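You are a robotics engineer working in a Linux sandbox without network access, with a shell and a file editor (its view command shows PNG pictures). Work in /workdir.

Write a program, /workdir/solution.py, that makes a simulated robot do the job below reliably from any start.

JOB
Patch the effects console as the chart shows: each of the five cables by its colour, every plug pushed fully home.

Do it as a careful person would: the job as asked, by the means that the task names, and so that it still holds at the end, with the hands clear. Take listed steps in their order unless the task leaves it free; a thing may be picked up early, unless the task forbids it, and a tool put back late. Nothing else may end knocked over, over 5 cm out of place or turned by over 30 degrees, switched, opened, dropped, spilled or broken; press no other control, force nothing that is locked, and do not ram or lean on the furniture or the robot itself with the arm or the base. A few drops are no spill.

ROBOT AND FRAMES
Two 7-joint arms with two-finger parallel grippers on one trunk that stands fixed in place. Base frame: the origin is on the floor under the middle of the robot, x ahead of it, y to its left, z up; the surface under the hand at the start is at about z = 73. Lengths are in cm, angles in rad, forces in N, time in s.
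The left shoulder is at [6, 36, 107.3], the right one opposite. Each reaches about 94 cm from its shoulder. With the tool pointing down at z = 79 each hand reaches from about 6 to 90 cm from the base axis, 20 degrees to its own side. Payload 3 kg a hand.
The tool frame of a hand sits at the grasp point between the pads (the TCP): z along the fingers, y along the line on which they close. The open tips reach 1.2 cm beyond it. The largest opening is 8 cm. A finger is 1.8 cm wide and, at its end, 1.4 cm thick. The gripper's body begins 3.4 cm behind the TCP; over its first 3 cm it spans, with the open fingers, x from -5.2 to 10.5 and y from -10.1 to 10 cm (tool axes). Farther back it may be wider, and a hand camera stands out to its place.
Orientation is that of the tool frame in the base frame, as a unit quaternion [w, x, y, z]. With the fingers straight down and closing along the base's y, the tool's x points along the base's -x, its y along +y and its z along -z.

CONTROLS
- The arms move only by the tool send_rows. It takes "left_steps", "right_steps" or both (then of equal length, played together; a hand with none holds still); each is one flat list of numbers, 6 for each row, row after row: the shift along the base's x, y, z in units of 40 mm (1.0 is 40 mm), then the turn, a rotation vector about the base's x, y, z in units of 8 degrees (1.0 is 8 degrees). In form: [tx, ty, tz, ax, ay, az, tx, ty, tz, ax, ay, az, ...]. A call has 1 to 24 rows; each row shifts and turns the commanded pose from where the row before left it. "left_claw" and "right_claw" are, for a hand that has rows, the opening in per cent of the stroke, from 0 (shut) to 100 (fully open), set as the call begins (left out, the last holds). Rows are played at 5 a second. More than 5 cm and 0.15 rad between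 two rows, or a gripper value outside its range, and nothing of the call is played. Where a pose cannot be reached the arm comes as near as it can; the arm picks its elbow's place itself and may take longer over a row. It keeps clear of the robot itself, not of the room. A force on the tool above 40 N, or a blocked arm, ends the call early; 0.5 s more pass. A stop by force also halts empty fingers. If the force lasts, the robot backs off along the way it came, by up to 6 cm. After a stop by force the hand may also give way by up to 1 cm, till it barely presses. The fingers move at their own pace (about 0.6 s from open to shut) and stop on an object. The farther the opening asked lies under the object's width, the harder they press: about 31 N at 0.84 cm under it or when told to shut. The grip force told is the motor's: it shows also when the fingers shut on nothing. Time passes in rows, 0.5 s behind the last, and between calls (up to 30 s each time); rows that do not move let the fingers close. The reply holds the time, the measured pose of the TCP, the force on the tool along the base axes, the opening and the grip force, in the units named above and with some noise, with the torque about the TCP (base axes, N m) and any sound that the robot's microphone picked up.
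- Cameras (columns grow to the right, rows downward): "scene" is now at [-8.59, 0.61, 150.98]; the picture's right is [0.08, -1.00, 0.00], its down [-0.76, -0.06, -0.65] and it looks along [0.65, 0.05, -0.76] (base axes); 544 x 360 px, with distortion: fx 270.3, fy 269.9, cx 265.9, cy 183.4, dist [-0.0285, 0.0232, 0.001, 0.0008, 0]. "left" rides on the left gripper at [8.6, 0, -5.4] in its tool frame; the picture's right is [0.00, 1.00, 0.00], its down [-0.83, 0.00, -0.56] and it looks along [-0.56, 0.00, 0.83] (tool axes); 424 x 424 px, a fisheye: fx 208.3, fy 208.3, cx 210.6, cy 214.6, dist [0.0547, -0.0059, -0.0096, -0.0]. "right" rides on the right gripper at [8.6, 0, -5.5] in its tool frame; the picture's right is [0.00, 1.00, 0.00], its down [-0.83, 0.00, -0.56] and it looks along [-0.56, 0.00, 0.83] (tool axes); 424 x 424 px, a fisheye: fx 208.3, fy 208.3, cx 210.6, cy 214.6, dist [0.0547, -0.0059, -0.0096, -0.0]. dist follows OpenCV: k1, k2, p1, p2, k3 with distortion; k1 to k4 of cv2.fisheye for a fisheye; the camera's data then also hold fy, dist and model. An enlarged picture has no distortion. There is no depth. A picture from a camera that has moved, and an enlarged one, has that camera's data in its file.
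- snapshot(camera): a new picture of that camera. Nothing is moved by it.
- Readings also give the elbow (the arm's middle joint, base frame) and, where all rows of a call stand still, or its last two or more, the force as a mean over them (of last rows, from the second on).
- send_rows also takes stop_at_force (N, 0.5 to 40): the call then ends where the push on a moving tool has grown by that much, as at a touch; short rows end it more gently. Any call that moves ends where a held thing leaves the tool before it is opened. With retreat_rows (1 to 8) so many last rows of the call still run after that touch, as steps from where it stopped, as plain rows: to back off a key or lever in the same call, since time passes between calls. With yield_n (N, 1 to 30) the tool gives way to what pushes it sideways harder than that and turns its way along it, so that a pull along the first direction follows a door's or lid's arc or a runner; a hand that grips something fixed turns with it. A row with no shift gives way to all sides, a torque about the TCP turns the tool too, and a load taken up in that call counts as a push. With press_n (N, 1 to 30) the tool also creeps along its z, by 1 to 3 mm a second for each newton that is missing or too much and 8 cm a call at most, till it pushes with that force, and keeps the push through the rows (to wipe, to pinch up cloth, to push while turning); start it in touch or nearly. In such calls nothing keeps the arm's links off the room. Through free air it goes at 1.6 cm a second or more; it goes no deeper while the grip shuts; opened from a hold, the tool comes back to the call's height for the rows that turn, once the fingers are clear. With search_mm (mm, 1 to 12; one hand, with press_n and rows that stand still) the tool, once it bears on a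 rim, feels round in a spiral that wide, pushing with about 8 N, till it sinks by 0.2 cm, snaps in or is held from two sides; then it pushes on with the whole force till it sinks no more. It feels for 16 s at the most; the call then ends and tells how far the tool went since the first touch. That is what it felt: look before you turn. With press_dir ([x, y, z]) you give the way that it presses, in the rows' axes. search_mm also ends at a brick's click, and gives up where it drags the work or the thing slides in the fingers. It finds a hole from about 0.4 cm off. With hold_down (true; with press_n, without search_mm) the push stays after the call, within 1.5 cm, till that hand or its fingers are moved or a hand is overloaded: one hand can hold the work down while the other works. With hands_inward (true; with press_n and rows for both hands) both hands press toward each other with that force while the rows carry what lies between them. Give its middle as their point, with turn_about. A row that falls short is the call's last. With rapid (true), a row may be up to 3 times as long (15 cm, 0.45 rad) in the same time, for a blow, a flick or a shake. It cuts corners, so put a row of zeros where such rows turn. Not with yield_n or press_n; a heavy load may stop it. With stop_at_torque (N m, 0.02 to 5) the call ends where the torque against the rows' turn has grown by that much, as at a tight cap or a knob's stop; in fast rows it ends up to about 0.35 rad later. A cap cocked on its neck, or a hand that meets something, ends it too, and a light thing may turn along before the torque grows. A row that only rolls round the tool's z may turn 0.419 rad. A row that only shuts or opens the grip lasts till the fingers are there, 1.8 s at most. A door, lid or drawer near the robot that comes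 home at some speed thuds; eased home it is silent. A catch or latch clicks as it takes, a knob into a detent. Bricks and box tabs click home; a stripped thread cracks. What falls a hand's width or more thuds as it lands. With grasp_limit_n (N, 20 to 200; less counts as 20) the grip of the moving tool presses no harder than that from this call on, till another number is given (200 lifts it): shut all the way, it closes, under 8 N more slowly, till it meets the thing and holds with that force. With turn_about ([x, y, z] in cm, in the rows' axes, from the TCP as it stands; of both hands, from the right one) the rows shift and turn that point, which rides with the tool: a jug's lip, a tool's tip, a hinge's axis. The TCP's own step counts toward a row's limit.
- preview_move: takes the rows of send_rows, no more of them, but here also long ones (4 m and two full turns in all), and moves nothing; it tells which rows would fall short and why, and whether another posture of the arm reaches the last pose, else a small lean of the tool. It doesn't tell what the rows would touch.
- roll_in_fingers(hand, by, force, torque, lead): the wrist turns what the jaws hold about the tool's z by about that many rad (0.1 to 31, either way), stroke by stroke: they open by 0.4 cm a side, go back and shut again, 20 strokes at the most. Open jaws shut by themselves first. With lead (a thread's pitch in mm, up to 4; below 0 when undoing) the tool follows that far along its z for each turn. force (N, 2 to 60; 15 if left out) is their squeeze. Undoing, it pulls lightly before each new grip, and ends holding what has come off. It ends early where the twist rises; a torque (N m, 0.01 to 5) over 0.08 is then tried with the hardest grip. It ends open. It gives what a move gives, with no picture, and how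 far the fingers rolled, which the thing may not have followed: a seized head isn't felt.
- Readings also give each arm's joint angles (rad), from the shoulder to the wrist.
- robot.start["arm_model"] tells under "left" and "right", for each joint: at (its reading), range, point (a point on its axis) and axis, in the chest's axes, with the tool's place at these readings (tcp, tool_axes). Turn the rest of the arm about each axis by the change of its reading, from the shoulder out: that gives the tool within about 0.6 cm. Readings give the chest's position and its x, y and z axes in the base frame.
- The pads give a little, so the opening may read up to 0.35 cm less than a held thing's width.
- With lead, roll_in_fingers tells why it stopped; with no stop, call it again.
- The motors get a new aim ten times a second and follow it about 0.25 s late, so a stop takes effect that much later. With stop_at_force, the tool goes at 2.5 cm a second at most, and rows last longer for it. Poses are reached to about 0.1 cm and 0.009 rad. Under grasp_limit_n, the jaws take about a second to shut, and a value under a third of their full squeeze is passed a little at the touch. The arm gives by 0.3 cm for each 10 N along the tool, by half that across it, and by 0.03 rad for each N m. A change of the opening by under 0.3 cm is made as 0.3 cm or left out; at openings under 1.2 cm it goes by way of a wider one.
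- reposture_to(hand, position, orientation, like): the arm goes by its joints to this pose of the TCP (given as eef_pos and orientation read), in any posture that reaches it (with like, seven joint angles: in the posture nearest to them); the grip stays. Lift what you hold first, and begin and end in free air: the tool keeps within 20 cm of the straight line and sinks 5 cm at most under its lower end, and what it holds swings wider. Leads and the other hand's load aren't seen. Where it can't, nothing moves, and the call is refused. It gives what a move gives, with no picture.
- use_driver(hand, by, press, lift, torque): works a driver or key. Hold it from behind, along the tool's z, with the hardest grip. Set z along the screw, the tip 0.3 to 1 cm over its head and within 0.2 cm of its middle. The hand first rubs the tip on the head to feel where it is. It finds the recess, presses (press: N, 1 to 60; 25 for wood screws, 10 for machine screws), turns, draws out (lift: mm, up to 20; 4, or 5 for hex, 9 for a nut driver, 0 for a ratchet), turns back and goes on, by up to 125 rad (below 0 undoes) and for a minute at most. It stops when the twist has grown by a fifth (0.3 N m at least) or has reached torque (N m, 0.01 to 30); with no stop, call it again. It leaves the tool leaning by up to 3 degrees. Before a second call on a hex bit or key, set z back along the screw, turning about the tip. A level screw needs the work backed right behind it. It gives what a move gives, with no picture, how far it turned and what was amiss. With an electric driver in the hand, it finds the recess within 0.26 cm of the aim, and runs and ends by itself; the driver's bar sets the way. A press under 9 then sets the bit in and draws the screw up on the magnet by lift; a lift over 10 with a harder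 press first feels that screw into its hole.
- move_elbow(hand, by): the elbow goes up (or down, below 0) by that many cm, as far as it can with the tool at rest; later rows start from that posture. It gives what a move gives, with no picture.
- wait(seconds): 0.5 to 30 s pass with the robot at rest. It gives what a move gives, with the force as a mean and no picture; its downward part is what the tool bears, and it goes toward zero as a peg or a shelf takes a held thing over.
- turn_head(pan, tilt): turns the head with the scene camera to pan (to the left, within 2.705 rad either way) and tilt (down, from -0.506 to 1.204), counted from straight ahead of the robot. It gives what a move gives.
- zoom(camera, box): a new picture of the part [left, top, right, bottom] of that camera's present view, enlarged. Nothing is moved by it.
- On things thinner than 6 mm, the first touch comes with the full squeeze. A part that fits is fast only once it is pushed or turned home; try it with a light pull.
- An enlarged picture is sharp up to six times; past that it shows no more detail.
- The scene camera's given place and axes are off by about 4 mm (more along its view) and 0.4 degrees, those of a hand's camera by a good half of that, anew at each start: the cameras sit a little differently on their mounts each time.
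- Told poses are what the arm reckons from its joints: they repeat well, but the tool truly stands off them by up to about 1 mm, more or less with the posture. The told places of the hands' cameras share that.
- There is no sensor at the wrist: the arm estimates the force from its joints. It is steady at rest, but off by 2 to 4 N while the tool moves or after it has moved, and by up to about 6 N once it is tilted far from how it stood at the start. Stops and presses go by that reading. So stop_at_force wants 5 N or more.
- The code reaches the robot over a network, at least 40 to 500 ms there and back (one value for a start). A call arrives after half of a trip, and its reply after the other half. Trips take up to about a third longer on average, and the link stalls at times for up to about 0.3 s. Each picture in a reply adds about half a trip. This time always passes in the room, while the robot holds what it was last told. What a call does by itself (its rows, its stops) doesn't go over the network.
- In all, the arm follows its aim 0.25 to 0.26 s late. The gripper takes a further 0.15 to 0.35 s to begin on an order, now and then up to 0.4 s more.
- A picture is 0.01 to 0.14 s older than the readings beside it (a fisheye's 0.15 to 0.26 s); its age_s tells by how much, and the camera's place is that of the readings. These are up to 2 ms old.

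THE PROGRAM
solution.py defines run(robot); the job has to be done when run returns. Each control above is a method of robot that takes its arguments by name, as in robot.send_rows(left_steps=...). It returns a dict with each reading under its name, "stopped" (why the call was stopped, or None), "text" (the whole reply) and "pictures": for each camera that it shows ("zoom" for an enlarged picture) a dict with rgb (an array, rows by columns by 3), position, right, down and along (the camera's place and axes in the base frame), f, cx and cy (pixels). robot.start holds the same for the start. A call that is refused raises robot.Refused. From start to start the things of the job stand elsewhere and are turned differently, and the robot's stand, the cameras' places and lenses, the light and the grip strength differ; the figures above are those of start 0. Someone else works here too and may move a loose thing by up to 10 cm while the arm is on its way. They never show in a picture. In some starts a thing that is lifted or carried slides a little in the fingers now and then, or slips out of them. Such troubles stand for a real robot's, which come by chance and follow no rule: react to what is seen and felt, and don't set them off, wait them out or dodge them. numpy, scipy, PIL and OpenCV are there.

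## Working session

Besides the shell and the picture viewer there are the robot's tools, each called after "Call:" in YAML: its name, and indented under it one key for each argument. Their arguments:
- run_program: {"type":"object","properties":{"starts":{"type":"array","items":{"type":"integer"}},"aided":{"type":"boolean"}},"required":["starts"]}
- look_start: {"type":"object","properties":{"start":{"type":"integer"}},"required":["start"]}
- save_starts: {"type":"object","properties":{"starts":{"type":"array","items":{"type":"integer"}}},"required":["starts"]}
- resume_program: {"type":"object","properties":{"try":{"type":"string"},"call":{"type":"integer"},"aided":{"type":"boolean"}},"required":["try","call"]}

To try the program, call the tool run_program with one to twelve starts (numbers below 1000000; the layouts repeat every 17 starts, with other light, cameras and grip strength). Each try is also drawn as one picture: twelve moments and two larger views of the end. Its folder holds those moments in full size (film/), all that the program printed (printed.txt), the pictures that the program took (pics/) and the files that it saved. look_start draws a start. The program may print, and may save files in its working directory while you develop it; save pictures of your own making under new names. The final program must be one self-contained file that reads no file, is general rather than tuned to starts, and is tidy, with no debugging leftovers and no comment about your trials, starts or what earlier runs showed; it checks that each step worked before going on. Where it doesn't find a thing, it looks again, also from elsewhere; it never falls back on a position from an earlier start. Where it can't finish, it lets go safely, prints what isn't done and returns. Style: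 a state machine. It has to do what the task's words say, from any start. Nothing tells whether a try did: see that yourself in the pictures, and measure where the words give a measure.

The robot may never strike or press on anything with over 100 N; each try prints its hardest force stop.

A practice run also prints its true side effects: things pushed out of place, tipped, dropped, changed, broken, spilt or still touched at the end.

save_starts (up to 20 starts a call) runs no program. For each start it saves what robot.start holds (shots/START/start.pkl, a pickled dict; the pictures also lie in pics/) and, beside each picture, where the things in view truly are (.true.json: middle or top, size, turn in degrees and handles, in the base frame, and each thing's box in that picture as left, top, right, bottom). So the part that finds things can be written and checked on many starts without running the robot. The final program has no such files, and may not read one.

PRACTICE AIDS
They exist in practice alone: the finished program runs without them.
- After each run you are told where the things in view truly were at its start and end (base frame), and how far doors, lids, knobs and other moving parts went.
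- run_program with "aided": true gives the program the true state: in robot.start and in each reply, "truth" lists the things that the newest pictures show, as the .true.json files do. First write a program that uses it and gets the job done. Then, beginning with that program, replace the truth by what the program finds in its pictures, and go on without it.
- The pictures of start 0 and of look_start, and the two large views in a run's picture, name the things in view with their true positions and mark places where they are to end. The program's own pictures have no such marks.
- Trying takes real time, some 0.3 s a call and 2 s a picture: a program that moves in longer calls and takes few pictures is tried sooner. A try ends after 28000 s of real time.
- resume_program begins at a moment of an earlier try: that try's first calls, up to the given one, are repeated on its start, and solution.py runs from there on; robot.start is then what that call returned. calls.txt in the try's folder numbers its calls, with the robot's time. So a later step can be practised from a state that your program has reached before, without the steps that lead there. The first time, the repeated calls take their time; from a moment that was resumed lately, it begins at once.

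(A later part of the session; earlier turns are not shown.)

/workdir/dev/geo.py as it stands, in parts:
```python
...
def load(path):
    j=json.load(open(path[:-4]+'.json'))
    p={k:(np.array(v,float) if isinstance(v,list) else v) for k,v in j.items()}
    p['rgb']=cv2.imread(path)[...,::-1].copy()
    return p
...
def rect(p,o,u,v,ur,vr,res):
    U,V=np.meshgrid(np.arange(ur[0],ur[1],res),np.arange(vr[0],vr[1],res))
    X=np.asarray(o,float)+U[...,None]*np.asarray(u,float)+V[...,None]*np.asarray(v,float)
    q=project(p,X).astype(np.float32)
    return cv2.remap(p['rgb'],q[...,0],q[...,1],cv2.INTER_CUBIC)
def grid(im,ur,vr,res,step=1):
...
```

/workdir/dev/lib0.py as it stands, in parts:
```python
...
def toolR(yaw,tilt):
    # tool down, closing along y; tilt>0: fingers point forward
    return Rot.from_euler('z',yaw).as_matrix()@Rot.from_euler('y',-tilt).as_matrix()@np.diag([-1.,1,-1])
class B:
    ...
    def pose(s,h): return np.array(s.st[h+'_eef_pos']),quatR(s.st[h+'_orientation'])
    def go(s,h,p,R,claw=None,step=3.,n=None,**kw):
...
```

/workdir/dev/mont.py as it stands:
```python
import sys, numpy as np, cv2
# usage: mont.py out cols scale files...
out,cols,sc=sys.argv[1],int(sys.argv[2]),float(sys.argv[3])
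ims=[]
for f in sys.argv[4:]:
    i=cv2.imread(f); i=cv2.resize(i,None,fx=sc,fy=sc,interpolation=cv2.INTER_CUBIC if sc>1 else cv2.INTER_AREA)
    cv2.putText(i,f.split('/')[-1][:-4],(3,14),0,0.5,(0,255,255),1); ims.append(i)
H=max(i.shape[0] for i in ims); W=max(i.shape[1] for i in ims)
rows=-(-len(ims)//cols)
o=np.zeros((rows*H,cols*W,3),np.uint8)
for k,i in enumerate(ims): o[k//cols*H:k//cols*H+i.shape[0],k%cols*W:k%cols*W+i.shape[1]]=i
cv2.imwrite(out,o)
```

View /workdir/dev/a.png

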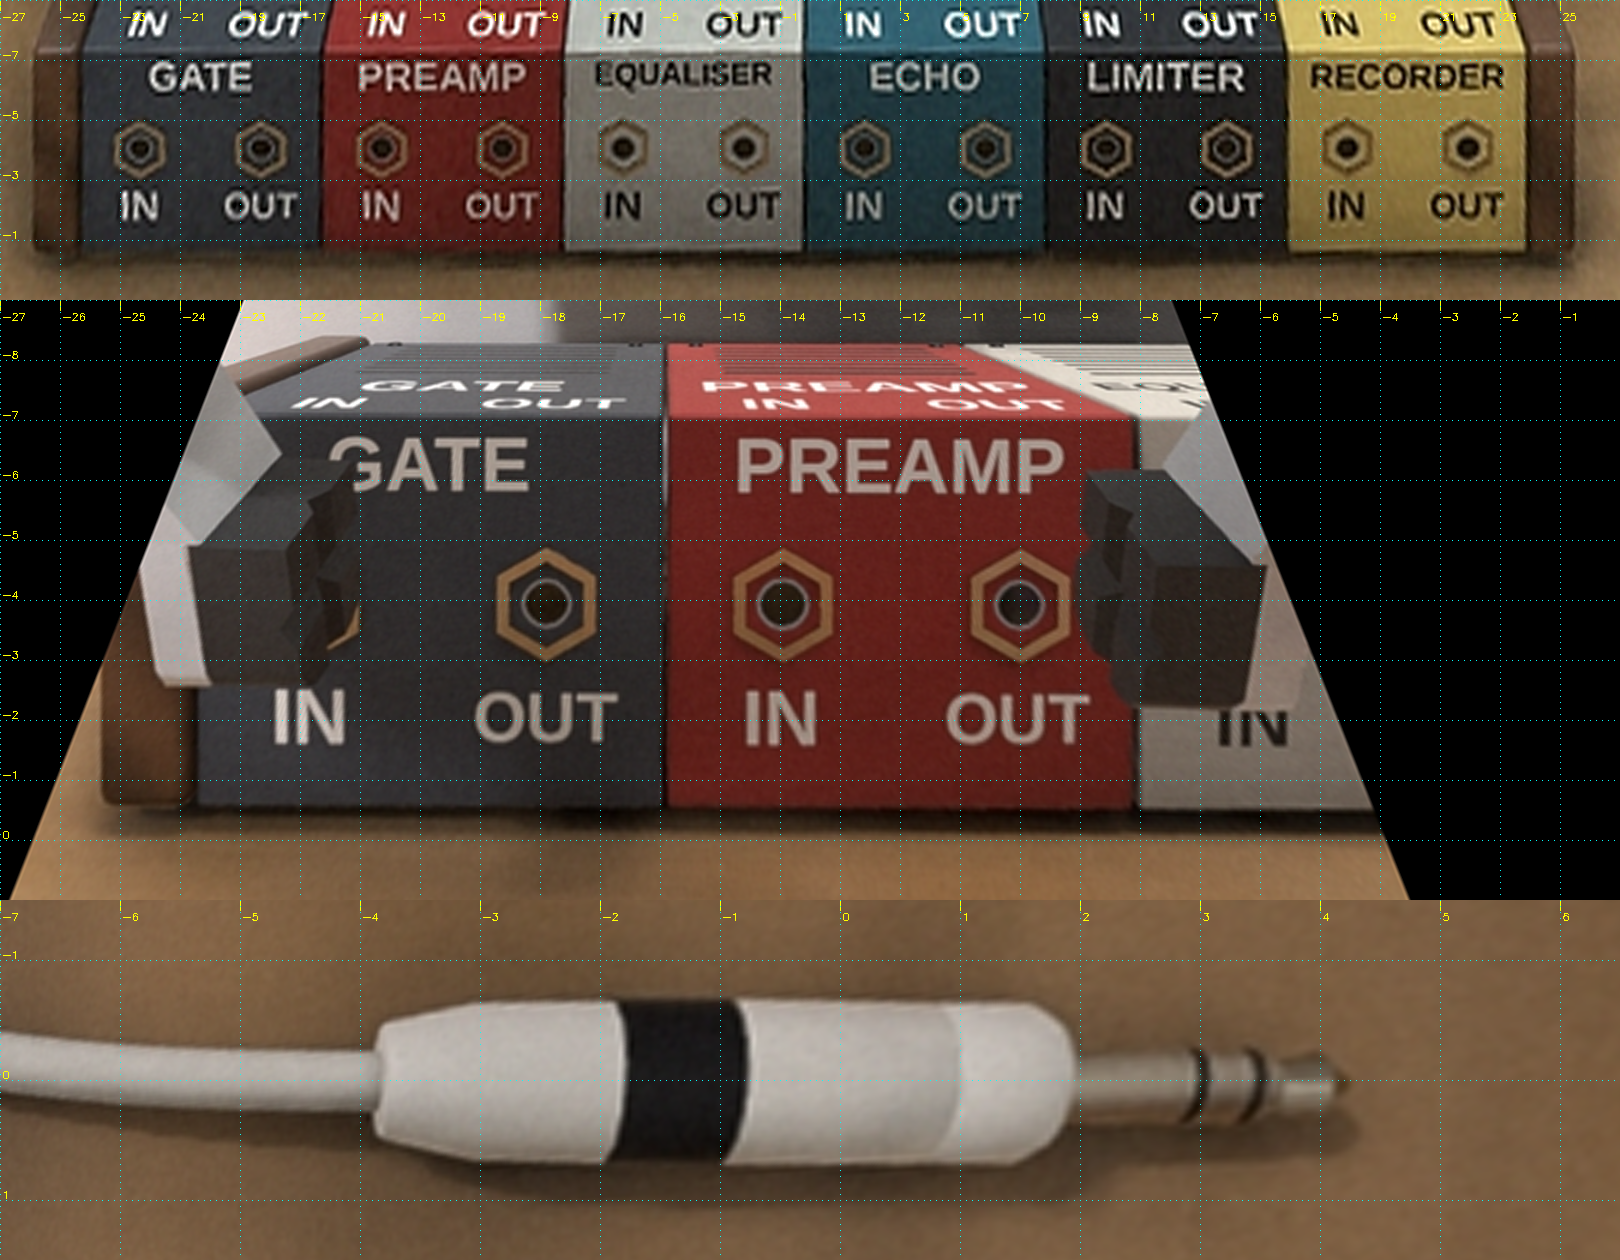

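```bash
cd /workdir; cat dev/lib0.py > solution.py; cat >> solution.py <<'E'
def truth(robot,tag):
    r=robot.snapshot(camera='scene')
    print(tag,[(t['name'][:3],t['centre'],t['yaw'],t['tilt']) for t in r['truth'] if 'red' in t['name'] and 'plug' in t['name'] or 'console' in t['name']])
    return r['truth']
def show(r): print('   ',[l for l in r['text'].split('\n') if not l.startswith(('right','chest','head','left_joint','left_elbow'))])
def run(robot):
    b=B(robot)
    b.go('right',[45,-40,102],toolR(0,0))
    T=robot.start['truth']
    con=[t for t in T if 'console' in t['name']][0]
    cy=np.radians(con['yaw']+90); n=np.array([np.cos(cy),np.sin(cy),0]); u=np.array([np.sin(cy),-np.cos(cy),0])
    sock=lambda i: np.array(con['centre'])*[1,1,0]+[0,0,76.9]-5*n+u*(4*i-22)
    th=np.radians(10)
    pl=[t for t in T if t['name']=='red patch plug'][1]
    yaw=np.radians(pl['yaw']+90); a=np.array([np.cos(yaw),np.sin(yaw),0])
    g=np.array(pl['centre'])-1.6*a
    R=toolR(yaw,th)
    b.go('left',g+[0,0,5],R,claw=40)
    robot.snapshot(camera='left')
    r=b.go('left',g+[0,0,0.0],R,stop_at_force=6,step=.5); show(r)
    p,_=b.pose('left')
    r=b.go('left',p+[0,0,0.2],R)
    robot.snapshot(camera='left')
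    r=robot.send_rows(left_steps=[0]*6,left_claw=0); show(r); b.st=r
    robot.snapshot(camera='left')
    robot.zoom(camera='left',box=[160,220,260,320])
    truth(robot,'gripped')
    p,_=b.pose('left')
    off=p-g
    print('off',off)
    b.go('left',p+[0,0,3.2],R)
    robot.snapshot(camera='left')
    robot.zoom(camera='left',box=[160,220,260,320])
    truth(robot,'lifted')
    R=toolR(cy,th)
    s=sock(3)+[0,0,off[2]]
    b.go('left',s-n*(5.7+1.0),R,step=1.5)
    robot.snapshot(camera='left')
    robot.zoom(camera='left',box=[160,220,260,320])
    truth(robot,'before')
    robot.zoom(camera='scene',box=[165,120,365,250])
    r=b.go('left',s-n*(5.7-3.0),R,step=.3,stop_at_force=10); show(r)
    robot.zoom(camera='left',box=[160,220,260,320])
    truth(robot,'touch')
    r=robot.send_rows(left_steps=[0]*6*10,press_n=20,press_dir=list(n),search_mm=4); show(r); b.st=r
    robot.zoom(camera='left',box=[160,220,260,320])
    truth(robot,'pressed')
    r=robot.send_rows(left_steps=[0]*6*10,press_n=30,press_dir=list(n)); show(r); b.st=r
    robot.zoom(camera='left',box=[160,220,260,320])
    truth(robot,'pressed2')
    r=robot.send_rows(left_steps=[0]*6,left_claw=35); show(r); b.st=r
    p,_=b.pose('left')
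    b.go('left',p+[0,0,3],R)
    robot.snapshot(camera='left')
    b.go('left',[45,45,102],toolR(0,0))
    truth(robot,'end')
    robot.zoom(camera='scene',box=[165,120,365,250])
    robot.zoom(camera='scene',box=[200,130,290,190])
E
```

```text
(no output)
```

Call:
run_program:
  starts: [0]
  aided: true

```text
start 0: the program ran to its end; ended at 48 s after 35 calls; force stops 1, the hardest at 40 N; side effects: none; picture: runs/003_start0/film.png
truly, at the start (base frame, cm): red patch cable middle [42.0, 11.3, 73.3]; red patch plug middle [51.1, 20.2, 73.7], turned -59.0 degrees; red patch plug middle [54.2, 15.0, 73.7], turned -59.0 degrees; white patch cable middle [39.7, 29.8, 73.3]; white patch plug middle [51.9, 33.4, 73.7], turned -87.0 degrees; white patch plug middle [52.2, 27.4, 73.7], turned -87.0 degrees; green patch cable middle [43.2, -15.1, 73.5]; green patch plug middle [51.1, -6.0, 73.7], turned -56.0 degrees; green patch plug middle [55.7, -10.3, 73.7], turned -59.0 degrees; purple patch cable middle [47.3, 0.8, 73.3]; purple patch plug middle [57.4, 8.5, 73.7], turned -66.0 degrees; purple patch plug middle [59.8, 3.0, 73.7], turned -66.0 degrees; orange patch cable middle [43.8, -18.0, 73.5]; orange patch plug middle [56.7, -19.8, 73.7], turned -113.0 degrees; orange patch plug middle [53.9, -25.3, 73.7], turned -109.0 degrees; effects console middle [74.1, 3.0, 76.7], turned -88.0 degrees
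truly, at the end (base frame, cm): red patch cable middle [51.0, 11.6, 74.5]; red patch plug middle [53.0, 24.0, 73.7], turned -37.0 degrees; red patch plug middle [67.3, 12.7, 77.0], turned -88.0 degrees; white patch cable middle [39.7, 29.8, 73.3]; white patch plug middle [51.9, 33.4, 73.7], turned -87.0 degrees; white patch plug middle [52.2, 27.5, 73.7], turned -86.0 degrees; green patch cable middle [43.2, -15.1, 73.5]; green patch plug middle [51.1, -6.0, 73.7], turned -56.0 degrees; green patch plug middle [55.7, -10.3, 73.7], turned -59.0 degrees; purple patch cable middle [47.3, 0.8, 73.3]; purple patch plug middle [57.4, 8.5, 73.7], turned -66.0 degrees; purple patch plug middle [59.8, 3.0, 73.7], turned -66.0 degrees; orange patch cable middle [43.8, -18.0, 73.5]; orange patch plug middle [56.7, -19.8, 73.7], turned -113.0 degrees; orange patch plug middle [53.9, -25.3, 73.7], turned -109.0 degrees
eft_eef_pos: [64.25, 12.63, 77.69]', 'left_orientation: [0.086, -0.016, 0.996, 0.002]', 'left_contact_force: [1.5, -2.3, -0.7]', 'left_ft_torque: [0.08, 0.08, -0.05]', 'left_width: 1.28', 'left_finger_force: 31.3', "left joints allow a turn about the tool's z of: [4.887, -2.269]", 'stops so far: 1, the hardest at 40 N', "stopped in row 10 (left hand): the force on the tool changed by as much as was asked; the commanded pose now lies on the row's line, as far along as the tool got"]
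touch [('red', [52.7, 24.1, 73.7], -41.0, 90), ('red', [65.8, 12.7, 76.9], -88.0, 92), ('eff', [74.1, 3.0, 76.7], -88.0, 0)]
    ['time_s: 33.1', 'left_eef_pos: [65.75, 12.65, 77.82]', 'left_orientation: [0.075, -0.019, 0.997, 0.007]', 'left_contact_force: [-2.1, -1.9, -0.8]', 'left_mean force: [-11.05, -3.01, 0.9]', 'left_ft_torque: [0.14, -0.1, -0.03]', 'left_width: 1.28', 'left_finger_force: 31.0', "left joints allow a turn about the tool's z of: [4.712, -2.269]", 'the left tool went since the first touch: [1.49, 0.02, 0.14]', 'heard: snap', 'stops so far: 1, the hardest at 40 N', 'stopped in row 10 (left hand): it sank and bears again, or is held from two sides; the commanded pose is now the measured one']
pressed [('red', [52.9, 24.0, 73.7], -37.0, 90), ('red', [67.3, 12.7, 77.0], -88.0, 90), ('eff', [74.1, 3.0, 76.7], -88.0, 0)]
    ['time_s: 37.1', 'left_eef_pos: [65.78, 12.65, 77.78]', 'left_orientation: [0.068, -0.018, 0.997, 0.009]', 'left_contact_force: [-27.7, 1.5, 6.8]', 'left_mean force: [-27.61, 1.62, 6.88]', 'left_ft_torque: [0.19, 0.25, 0.1]', 'left_width: 1.28', 'left_finger_force: 31.2', "left joints allow a turn about the tool's z of: [4.712, -2.269]", 'stops so far: 1, the hardest at 40 N']
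pressed2 [('red', [52.9, 24.0, 73.7], -37.0, 90), ('red', [67.3, 12.7, 77.0], -88.0, 90), ('eff', [74.1, 3.0, 76.7], -88.0, 0)]
    ['time_s: 40.2', 'left_eef_pos: [65.8, 12.65, 77.75]', 'left_orientation: [0.068, -0.018, 0.997, 0.009]', 'left_contact_force: [-1.7, -0.6, -0.1]', 'left_mean force: [-2.92, -0.67, 0.61]', 'left_ft_torque: [0.03, 0.06, 0.1]', 'left_width: 2.77', 'left_finger_force: 0.0', "left joints allow a turn about the tool's z of: [4.712, -2.269]", 'stops so far: 1, the hardest at 40 N']
go left [65.8  12.65 80.75] -> [66.68, 12.65, 80.8] [-0.4, -1.4, -0.7] 2.77 None [] t 41.3 0.7
go left [ 45  45 102] -> [44.85, 45.07, 101.92] [-0.3, -1.8, -1.3] 2.77 None [] t 45.8 2.6
end [('red', [53.0, 24.0, 73.7], -37.0, 90), ('red', [67.3, 12.7, 77.0], -88.0, 90)]
```

```bash
cd /workdir; head -c 6000 runs/003_start0/printed.txt; P=runs/003_start0/pics; ls $P/*.png; python3 dev/mont.py dev/b.png 5 0.9 $(ls $P/*_left.png $P/*zoom.png | sort | tail -n +2)
```

```text
go right [ 45 -40 102] -> [44.93, -40.03, 102.03] [-0.6, 0.9, -0.3] 7.99 None [] t 2.3 1.5
go left [52.83 14.18 78.7 ] -> [52.82, 14.11, 78.65] [-1.2, 0.4, 0.5] 3.17 None [] t 5.0 1.7
go left [52.83 14.18 73.7 ] -> [52.78, 14.23, 74.34] [-0.7, 0.2, -0.4] 3.17 stopped in row 10 (left hand): the force on the tool passed its limit at 40 N (the readings are from after the stop); the commanded pose is now the measured one [] t 8.4 2.1
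    ['time_s: 8.4', 'left_eef_pos: [52.78, 14.23, 74.34]', 'left_orientation: [0.083, -0.265, 0.961, 0.023]', 'left_contact_force: [-0.7, 0.2, -0.4]', 'left_ft_torque: [-0.25, 0.07, 0.13]', 'left_width: 3.17', 'left_finger_force: 0.2', "left joints allow a turn about the tool's z of: [5.585, -1.745]", 'stops so far: 1, the hardest at 40 N', 'stopped in row 10 (left hand): the force on the tool passed its limit at 40 N (the readings are from after the stop); the commanded pose is now the measured one']
go left [52.78 14.23 74.54] -> [52.81, 14.22, 74.54] [-0.5, 0.0, -1.0] 3.17 None [] t 9.5 0.7
    ['time_s: 11.6', 'left_eef_pos: [52.81, 14.22, 74.52]', 'left_orientation: [0.084, -0.264, 0.96, 0.022]', 'left_contact_force: [-0.5, 0.0, -0.9]', 'left_mean force: [-0.55, -0.03, -0.94]', 'left_ft_torque: [0.05, 0.14, 0.02]', 'left_width: 1.28', 'left_finger_force: 31.1', "left joints allow a turn about the tool's z of: [5.585, -1.745]", 'stops so far: 1, the hardest at 40 N']
gripped [('red', [51.1, 20.2, 73.7], -59.0, 90), ('red', [54.2, 15.0, 73.7], -59.0, 90), ('eff', [74.1, 3.0, 76.7], -88.0, 0)]
off [-0.01853232  0.04406092  0.82      ]
go left [52.81 14.22 77.72] -> [52.77, 14.27, 77.71] [0.6, -0.9, -2.0] 1.28 None [] t 14.6 2.4
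lifted [('red', [51.1, 20.2, 73.7], -59.0, 90), ('red', [54.2, 15.1, 76.8], -59.0, 90), ('eff', [74.1, 3.0, 76.7], -88.0, 0)]
go left [62.06 12.59 77.72] -> [62.09, 12.51, 77.8] [-1.7, -0.6, 0.1] 1.28 None [] t 18.6 4.9
before [('red', [52.7, 24.0, 73.7], -40.0, 90), ('red', [63.7, 12.6, 76.9], -88.0, 90), ('eff', [74.1, 3.0, 76.7], -88.0, 0)]
go left [66.06 12.73 77.72] -> [64.25, 12.63, 77.69] [1.5, -2.3, -0.7] 1.28 stopped in row 10 (left hand): the force on the tool changed by as much as was asked; the commanded pose now lies on the row's line, as far along as the tool got [] t 23.8 7.8
    ['time_s: 23.8', 'left_eef_pos: [64.25, 12.63, 77.69]', 'left_orientation: [0.086, -0.016, 0.996, 0.002]', 'left_contact_force: [1.5, -2.3, -0.7]', 'left_ft_torque: [0.08, 0.08, -0.05]', 'left_width: 1.28', 'left_finger_force: 31.3', "left joints allow a turn about the tool's z of: [4.887, -2.269]", 'stops so far: 1, the hardest at 40 N', "stopped in row 10 (left hand): the force on the tool changed by as much as was asked; the commanded pose now lies on the row's line, as far along as the tool got"]
touch [('red', [52.7, 24.1, 73.7], -41.0, 90), ('red', [65.8, 12.7, 76.9], -88.0, 92), ('eff', [74.1, 3.0, 76.7], -88.0, 0)]
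    ['time_s: 33.1', 'left_eef_pos: [65.75, 12.65, 77.82]', 'left_orientation: [0.075, -0.019, 0.997, 0.007]', 'left_contact_force: [-2.1, -1.9, -0.8]', 'left_mean force: [-11.05, -3.01, 0.9]', 'left_ft_torque: [0.14, -0.1, -0.03]', 'left_width: 1.28', 'left_finger_force: 31.0', "left joints allow a turn about the tool's z of: [4.712, -2.269]", 'the left tool went since the first touch: [1.49, 0.02, 0.14]', 'heard: snap', 'stops so far: 1, the hardest at 40 N', 'stopped in row 10 (left hand): it sank and bears again, or is held from two sides; the commanded pose is now the measured one']
pressed [('red', [52.9, 24.0, 73.7], -37.0, 90), ('red', [67.3, 12.7, 77.0], -88.0, 90), ('eff', [74.1, 3.0, 76.7], -88.0, 0)]
    ['time_s: 37.1', 'left_eef_pos: [65.78, 12.65, 77.78]', 'left_orientation: [0.068, -0.018, 0.997, 0.009]', 'left_contact_force: [-27.7, 1.5, 6.8]', 'left_mean force: [-27.61, 1.62, 6.88]', 'left_ft_torque: [0.19, 0.25, 0.1]', 'left_width: 1.28', 'left_finger_force: 31.2', "left joints allow a turn about the tool's z of: [4.712, -2.269]", 'stops so far: 1, the hardest at 40 N']
pressed2 [('red', [52.9, 24.0, 73.7], -37.0, 90), ('red', [67.3, 12.7, 77.0], -88.0, 90), ('eff', [74.1, 3.0, 76.7], -88.0, 0)]
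    ['time_s: 40.2', 'left_eef_pos: [65.8, 12.65, 77.75]', 'left_orientation: [0.068, -0.018, 0.997, 0.009]', 'left_contact_force: [-1.7, -0.6, -0.1]', 'left_mean force: [-2.92, -0.67, 0.61]', 'left_ft_torque: [0.03, 0.06, 0.1]', 'left_width: 2.77', 'left_finger_force: 0.0', "left joints allow a turn about the tool's z of: [4.712, -2.269]", 'stops so far: 1, the hardest at 40 N']
go left [65.8  12.65 80.75] -> [66.68, 12.65, 80.8] [-0.4, -1.4, -0.7] 2.77 None [] t 41.3 0.7
go left [ 45  45 102] -> [44.85, 45.07, 101.92] [-0.3, -1.8, -1.3] 2.77 None [] t 45.8 2.6
end [('red', [53.0, 24.0, 73.7], -37.0, 90), ('red', [67.3, 12.7, 77.0], -88.0, 90)]
runs/003_start0/pics/000_left.png
runs/003_start0/pics/000_right.png
runs/003_start0/pics/000_scene.png
runs/003_start0/pics/003_left.png
runs/003_start0/pics/007_left.png
runs/003_start0/pics/010_left.png
runs/003_start0/pics/011_zoom.png
runs/003_start0/pics/012_scene.png
runs/003_start0/pics/014_left.png
runs/003_start0/pics/015_zoom.png
runs/003_start0/pics/016_scene.png
runs/003_start0/pics/018_left.png
runs/003_start0/pics/019_zoom.png
runs/003_start0/pics/020_scene.png
runs/003_start0/pics/021_zoom.png
runs/003_start0/pics/023_zoom.png
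runs/003_start0/pics/024_scene.png
runs/003_start0/pics/027_zoom.png
runs/003_start0/pics/028_scene.png
runs/003_start0/pics/030_zoom.png
runs/003_start0/pics/031_scene.png
runs/003_start0/pics/034_left.png
runs/003_start0/pics/037_scene.png
runs/003_start0/pics/038_zoom.png
runs/003_start0/pics/039_zoom.png
```

View /workdir/dev/b.png

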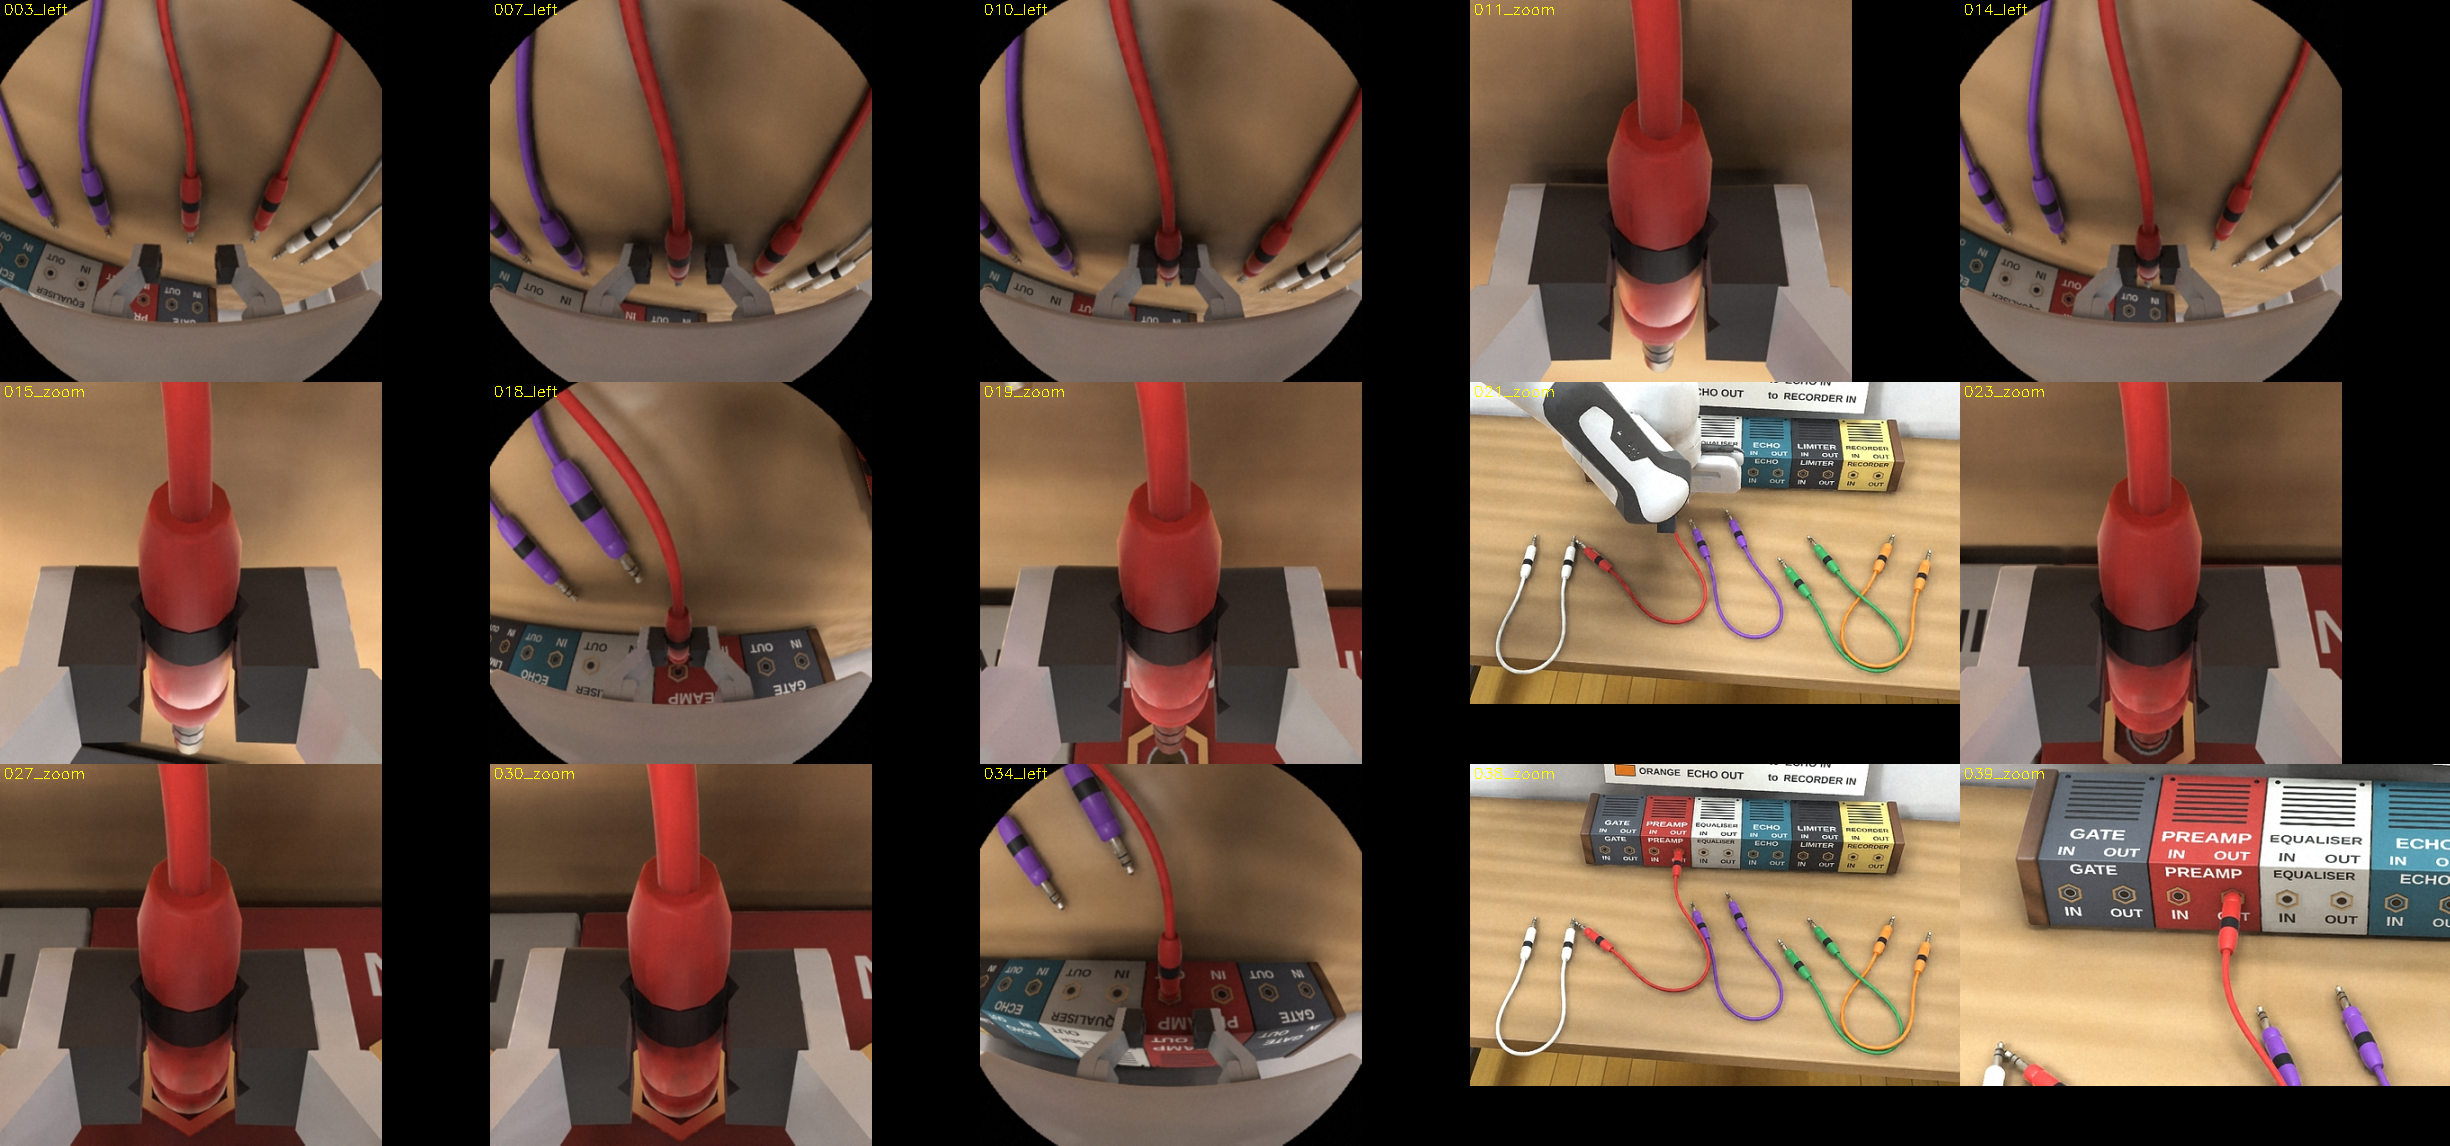

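```bash
cd /workdir; cat dev/lib0.py > solution.py; cat >> solution.py <<'E'
def run(robot):
    b=B(robot)
    b.go('right',[50,-20,104],toolR(0,0),claw=30)
    b.go('left',[50,25,104],toolR(-np.pi/2,0))
    b.go('left',[50,8,101],toolR(-np.pi/2,np.radians(56)))
    robot.snapshot(camera='left')
    robot.zoom(camera='left',box=[142,130,282,270])
    b.go('right',[50,-20,104],toolR(np.pi/2,0))
    robot.zoom(camera='left',box=[142,130,282,270])
    robot.zoom(camera='left',box=[182,190,242,250])
    b.go('right',[50,-20,104],toolR(np.pi/2,0),claw=100)
    b.go('right',[50,-20,104],toolR(np.pi/2,np.radians(-70)))
    robot.zoom(camera='left',box=[142,130,282,270])
    r=robot.preview_move(right_steps=[8,8,-5,0,0,0, 0,0,0,0,0,-11,0,0,0,0,0,-11]); print(r)
    r=robot.preview_move(right_steps=[1,0,0,0,0,0]); print(r)
E
```

```text
(no output)
```

Call:
run_program:
  starts: [0]

```text
start 0: the program ran to its end; ended at 19 s after 13 calls; force stops 0; side effects: none; picture: runs/004_start0/film.png
truly, at the start (base frame, cm): red patch cable middle [42.0, 11.3, 73.3]; red patch plug middle [51.1, 20.2, 73.7], turned -59.0 degrees; red patch plug middle [54.2, 15.0, 73.7], turned -59.0 degrees; white patch cable middle [39.7, 29.8, 73.3]; white patch plug middle [51.9, 33.4, 73.7], turned -87.0 degrees; white patch plug middle [52.2, 27.4, 73.7], turned -87.0 degrees; green patch cable middle [43.2, -15.1, 73.5]; green patch plug middle [51.1, -6.0, 73.7], turned -56.0 degrees; green patch plug middle [55.7, -10.3, 73.7], turned -59.0 degrees; purple patch cable middle [47.3, 0.8, 73.3]; purple patch plug middle [57.4, 8.5, 73.7], turned -66.0 degrees; purple patch plug middle [59.8, 3.0, 73.7], turned -66.0 degrees; orange patch cable middle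 [43.8, -18.0, 73.5]; orange patch plug middle [56.7, -19.8, 73.7], turned -113.0 degrees; orange patch plug middle [53.9, -25.3, 73.7], turned -109.0 degrees; effects console middle [74.1, 3.0, 76.7], turned -88.0 degrees
truly, at the end (base frame, cm): red patch cable middle [42.0, 11.3, 73.3]; red patch plug middle [51.1, 20.2, 73.7], turned -59.0 degrees; red patch plug middle [54.2, 15.0, 73.7], turned -59.0 degrees; white patch cable middle [39.7, 29.8, 73.3]; white patch plug middle [51.9, 33.4, 73.7], turned -87.0 degrees; white patch plug middle [52.2, 27.4, 73.7], turned -87.0 degrees; green patch cable middle [43.2, -15.1, 73.5]; green patch plug middle [51.1, -6.0, 73.7], turned -56.0 degrees; green patch plug middle [55.7, -10.3, 73.7], turned -59.0 degrees; purple patch cable middle [47.3, 0.8, 73.3]; purple patch plug middle [57.4, 8.5, 73.7], turned -66.0 degrees; purple patch plug middle [59.8, 3.0, 73.7], turned -66.0 degrees; orange patch cable middle [43.8, -18.0, 73.5]; orange patch plug middle [56.7, -19.8, 73.7], turned -113.0 degrees; orange patch plug middle [53.9, -25.3, 73.7], turned -109.0 degrees; effects console middle [74.1, 3.0, 76.7], turned -88.0 degrees
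go right [ 50 -20 104] -> [50.02, -20.04, 104.06] [-0.8, 1.4, -0.9] 2.38 None [] t 1.6 1.1
go left [ 50  25 104] -> [50.02, 24.94, 103.98] [-0.7, -0.3, -0.8] 7.99 None [] t 5.1 2.2
go left [ 50   8 101] -> [50.08, 7.95, 101.15] [0.0, -0.1, -2.6] 7.99 None [] t 7.6 1.9
go right [ 50 -20 104] -> [50.02, -20.01, 104.06] [-1.0, 0.7, -0.5] 2.38 None [] t 12.2 2.0
go right [ 50 -20 104] -> [50.02, -20.0, 103.95] [-0.6, 0.8, -0.3] 7.99 None [] t 14.9 1.0
go right [ 50 -20 104] -> [49.99, -19.92, 104.1] [0.7, -0.5, -0.3] 7.99 None [] t 17.8 1.7
{'stopped': None, 'text': 'right hand would fall short: row 1, 2, 3 (row 1: the arm would meet the other arm; short by 46.4 cm and 0.0 rad; no clear posture reaches the last pose from here)', 'right hand would fall short': 'row 1, 2, 3 (row 1: the arm would meet the other arm; short by 46.4 cm and 0.0 rad; no clear posture reaches the last pose from here)', 'pictures': {}}
{'stopped': None, 'text': 'every row is in reach', 'every row is in reach': '', 'pictures': {}}
```

```bash
cd /workdir; P=runs/004_start0/pics; python3 dev/mont.py dev/b.png 3 1.3 $(ls $P/*_left.png $P/*zoom.png | sort | tail -n +2)
```

```text
(no output)
```

View /workdir/dev/b.png

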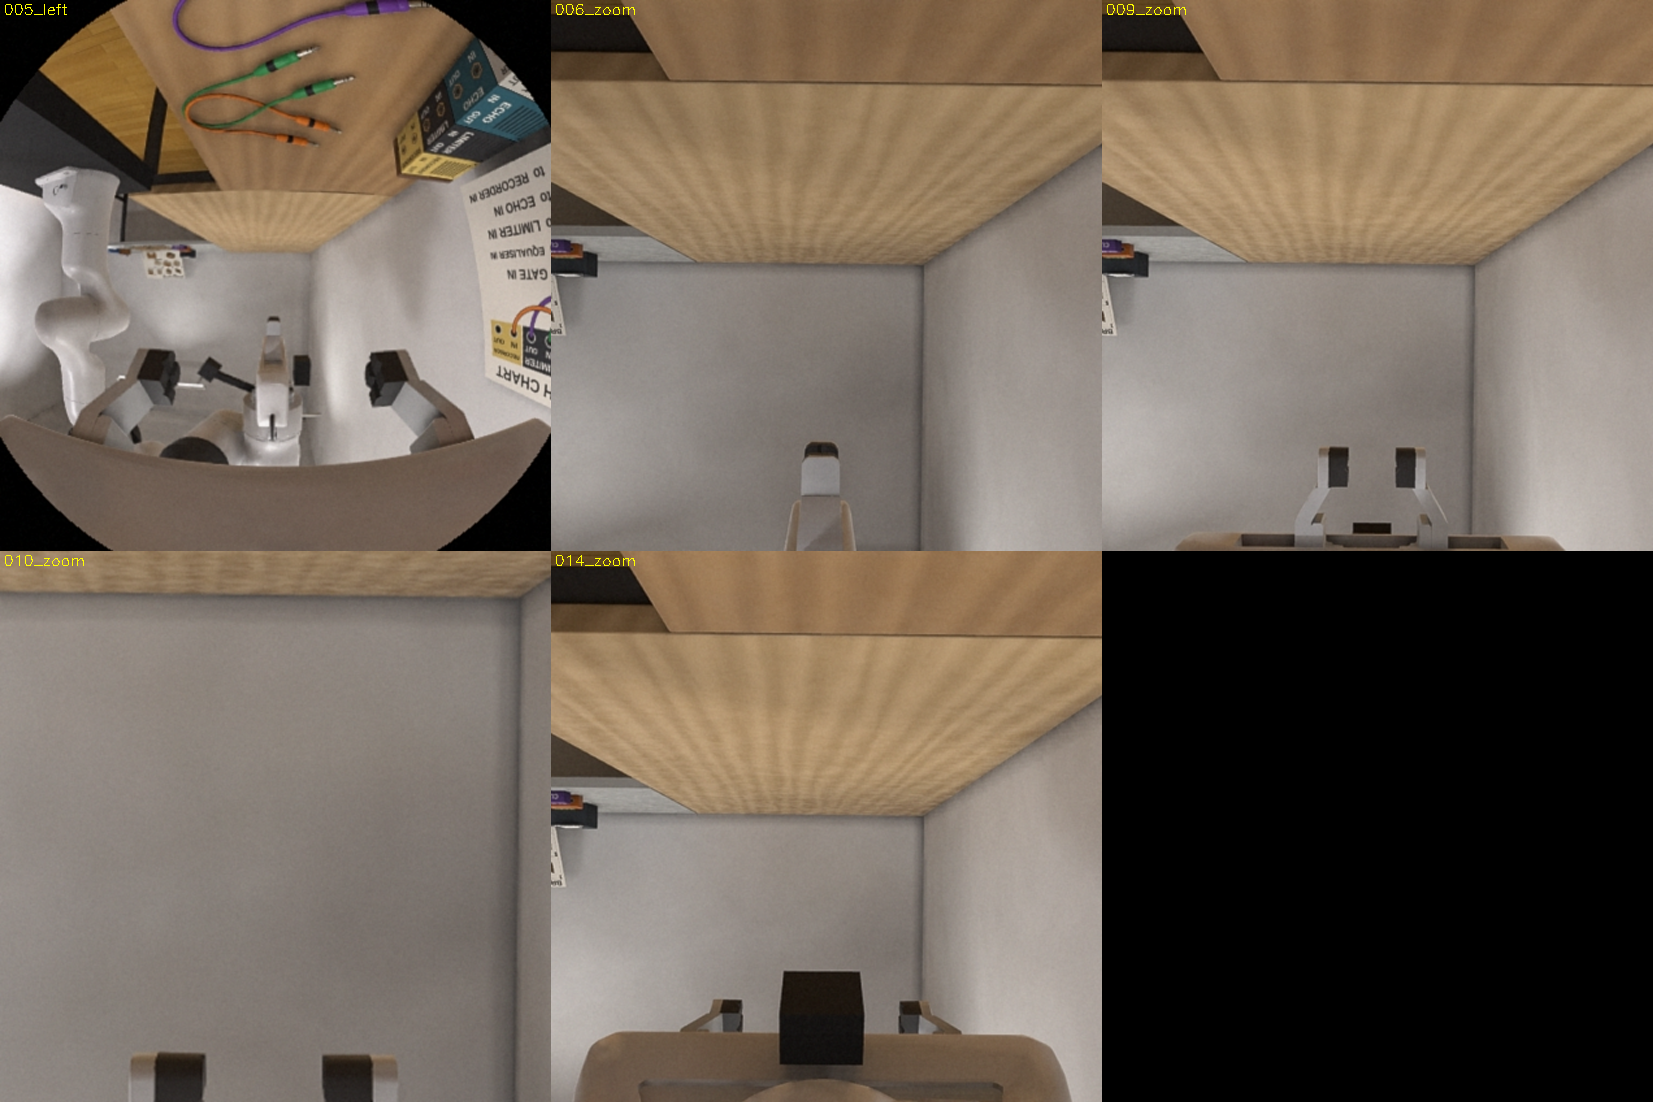

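```bash
cd /workdir; cat > dev/t2.py <<'E'
import sys; sys.path.insert(0,'dev')
from geo import *
P='runs/004_start0/pics/'
r=1/40
a=rect(load(P+'005_left.png'),[50,-20,104.06],[1,0,0],[0,0,-1],(-13,8),(-14,3),r); a=grid(a,(-13,8),(-14,3),r)
b=rect(load(P+'009_zoom.png'),[50,-20,104.06],[1,0,0],[0,0,-1],(-5,5),(-6,2.5),r/2); b=grid(b,(-5,5),(-6,2.5),r/2)
cv2.imwrite('dev/a.png',np.hstack([a,b])[...,::-1])
E
python3 dev/t2.py
```

```text
(no output)
```

View /workdir/dev/a.png

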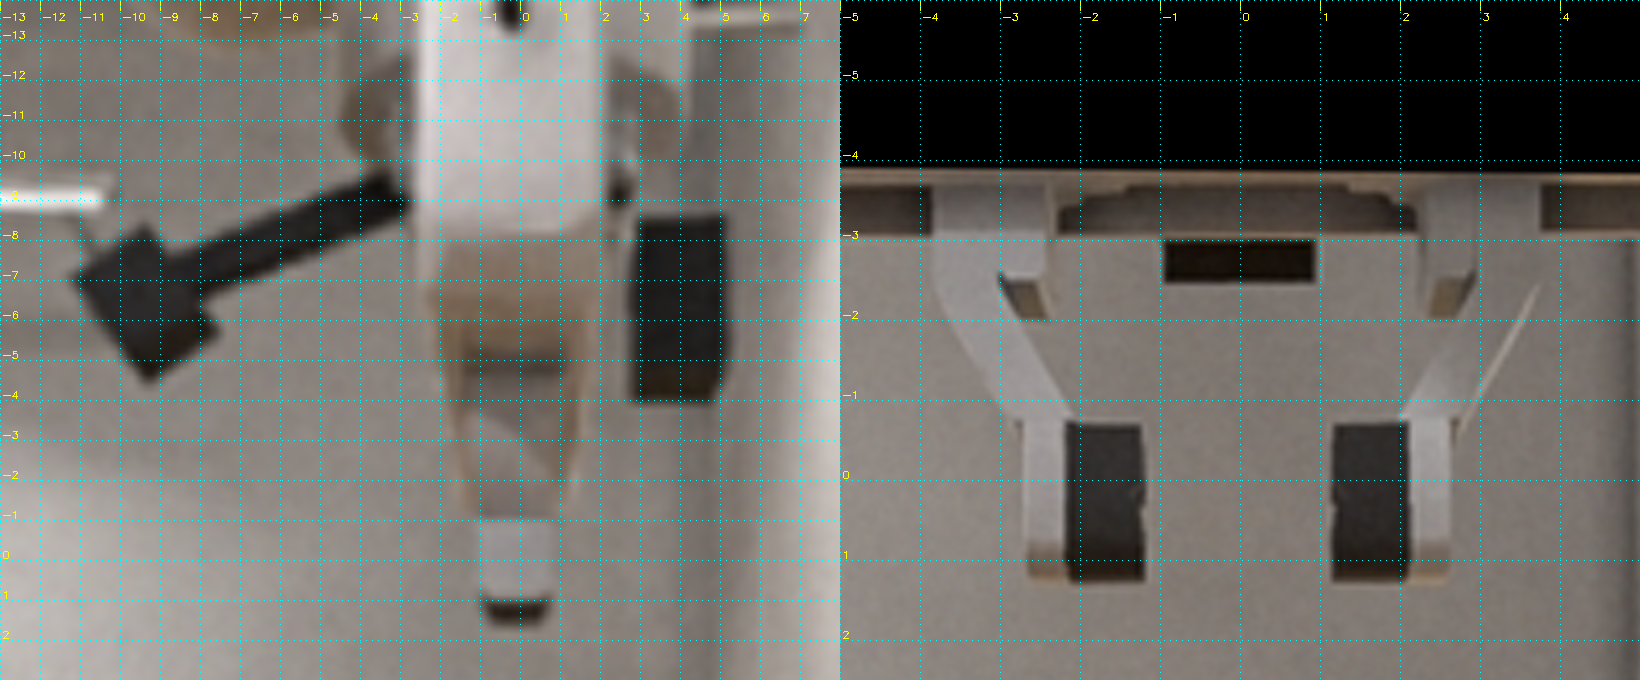

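```bash
cd /workdir; cat > solution.py <<'E'
import numpy as np, time, json
from scipy.spatial.transform import Rotation as Rot
def quatR(q): return Rot.from_quat([q[1],q[2],q[3],q[0]]).as_matrix()
def toolR(yaw,tilt):
    return Rot.from_euler('z',yaw).as_matrix()@Rot.from_euler('y',-tilt).as_matrix()@np.diag([-1.,1,-1])
UP=np.array([0,0,1.])
class B:
    def __init__(s,robot):
        s.r=robot; s.st=robot.start; s.k=0; s.log=[]
        s.cmd={h:s.pose(h) for h in('left','right')}
    def pose(s,h): return np.array(s.st[h+'_eef_pos']),quatR(s.st[h+'_orientation'])
    def send(s,h,rows,claw=None,**kw):
        a={h+'_steps':[float(x) for r in rows for x in r]}
        if claw is not None: a[h+'_claw']=claw
        s.st=s.r.send_rows(**a,**kw)
        if s.st['stopped']: s.cmd[h]=s.pose(h)
        print('  ',h,s.st['time_s'],s.st[h+'_eef_pos'],s.st[h+'_contact_force'],s.st[h+'_width'],s.st['stopped'],s.st.get('heard'))
        return s.st
    def go(s,h,way,claw=None,**kw):
        p0,R0=s.cmd[h]; rows=[]
        for p,R,step in way:
            d=np.array(p)-p0; w=Rot.from_matrix(R@R0.T).as_rotvec()
            n=int(max(1,np.ceil(np.linalg.norm(d)/step),np.ceil(np.linalg.norm(w)/.14)))
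            rows+=[list(d/n/4)+list(w/n/np.radians(8))]*n
            p0,R0=np.array(p,float),R
        s.cmd[h]=(p0,R0)
        while rows:
            r=s.send(h,rows[:24],claw,**kw); rows=rows[24:]
            if r['stopped']: break
        return r
    def pic(s,tag,cam,box=None):
        r=s.r.zoom(camera=cam,box=box) if box else s.r.snapshot(camera=cam)
        p=list(r['pictures'].values())[0]
        s.log.append(dict(tag=tag,cam=cam,pic=p,truth=r.get('truth'),st={k:v for k,v in s.st.items() if k not in('pictures','truth')}))
        return r
def proj(p,X):
    X=np.asarray(X,float)-p['position']; z=X@p['along']
    return np.array([p['cx']+p['f']*(X@p['right'])/z,p['cy']+p['f']*(X@p['down'])/z])
def run(robot):
    import pickle
    b=B(robot)
    try: job(b,robot)
    finally: pickle.dump(b.log,open('log.pkl','wb'))
def job(b,robot):
    th=np.radians(6)
    park={'left':np.array([45,38,102.]),'right':np.array([45,-38,102.])}
    for h in park: b.go(h,[(park[h],toolR(0,0),4.5)])
    r=b.pic('start','scene'); T=r['truth']; sp=r['pictures']['scene']
    con=[t for t in T if 'console' in t['name']][0]
    cy=np.radians(con['yaw']+90); n=np.array([np.cos(cy),np.sin(cy),0]); u=np.array([np.sin(cy),-np.cos(cy),0])
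    face=np.array(con['centre'])*[1,1,0]+[0,0,77.0]-5*n
    sock=lambda i: face+u*(4*i-22)
    c=proj(sp,face-n*10-3*UP); w=sp['f']*0.42
    box=[int(c[0]-w),int(c[1]-w*.66),int(c[0]+w),int(c[1]+w*.66)]
    c=proj(sp,face+n*8+20*UP); w=sp['f']*0.3
    b.pic('chart','scene',[int(c[0]-w),max(0,int(c[1]-w*.66)),int(c[0]+w),int(c[1]+w*.66)])
    for col,ss in dict(red=(0,3),white=(1,4),green=(5,8),purple=(6,9),orange=(7,10)).items():
        for k in range(2):
            T=b.pic('survey','scene',box)['truth']
            P=[t for t in T if t['name']==col+' patch plug' and (t['centre'][2]<76.5)]
            print(col,k,[(t['name'][:3],round((np.array(t['centre'])-face)@u,1),round(-(np.array(t['centre'])-face)@n,1),t['centre'][2],t['yaw']+90,t['tilt']) for t in T if 'plug' in t['name']])
            P.sort(key=lambda t:(np.array(t['centre'])-face)@u)
            if not P: print('lost'); break
            if k==0:
                mid=np.mean([(np.array(t['centre'])-face)@u for t in P])
                j=1 if mid<(4*np.mean(ss)-22) else 0
                pl=P[min(j,len(P)-1)]; si=ss[j]
            else: pl=P[0]; si=ss[1-j]
            yaw=np.radians(pl['yaw']+90); a=np.array([np.cos(yaw),np.sin(yaw),0])
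            g=np.array(pl['centre'])-1.6*a; g[2]=74.45
            h='left' if g[1]+sock(si)[1]>0 else 'right'
            R=toolR(yaw,th)
            b.go(h,[(g+UP*14,R,4.5),(g+UP*7+a*2,R,3)],claw=34)
            b.pic('hover',h); b.pic('hoverz',h,[110,90,314,294])
            b.go(h,[(g+UP*3,R,2),(g,R,1)])
            b.send(h,[[0]*6],0)
            b.pic('grip',h,[160,230,260,330])
            off=b.pose(h)[0][2]-pl['centre'][2]
            R2=toolR(cy,th); s=sock(si)+UP*off
            pre=s-n*(5.7+.8)
            b.go(h,[(g+UP*6,R,1.5),(pre+UP*3.5,R2,2),(pre,R2,1)])
            b.pic('pre',h,[160,230,260,330]); b.pic('prew',h)
            r=b.go(h,[(s-n*(5.7-.8),R2,.4)],stop_at_force=8)
            r=b.send(h,[[0]*6]*10,press_n=25,press_dir=list(n),search_mm=4)
            print('   left to go',(s-n*3.2-b.pose(h)[0])@n, r['text'].split('\n')[-4:])
            b.pic('in',h,[160,230,260,330])
            b.send(h,[[0]*6],30)
            p=b.pose(h)[0]
            b.go(h,[(p+UP*4,R2,1.5)])
            b.pic('after',h)
            b.go(h,[(p+UP*12-n*3,R2,4),(park[h],toolR(0,0),4.5)])
    T=b.pic('end','scene',box)['truth']
    print([(t['name'][:3],round((np.array(t['centre'])-face)@u,1),round(-(np.array(t['centre'])-face)@n,1),t['centre'][2],t['yaw']+90,t['tilt']) for t in T if 'plug' in t['name']])
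E
```

```text
(no output)
```

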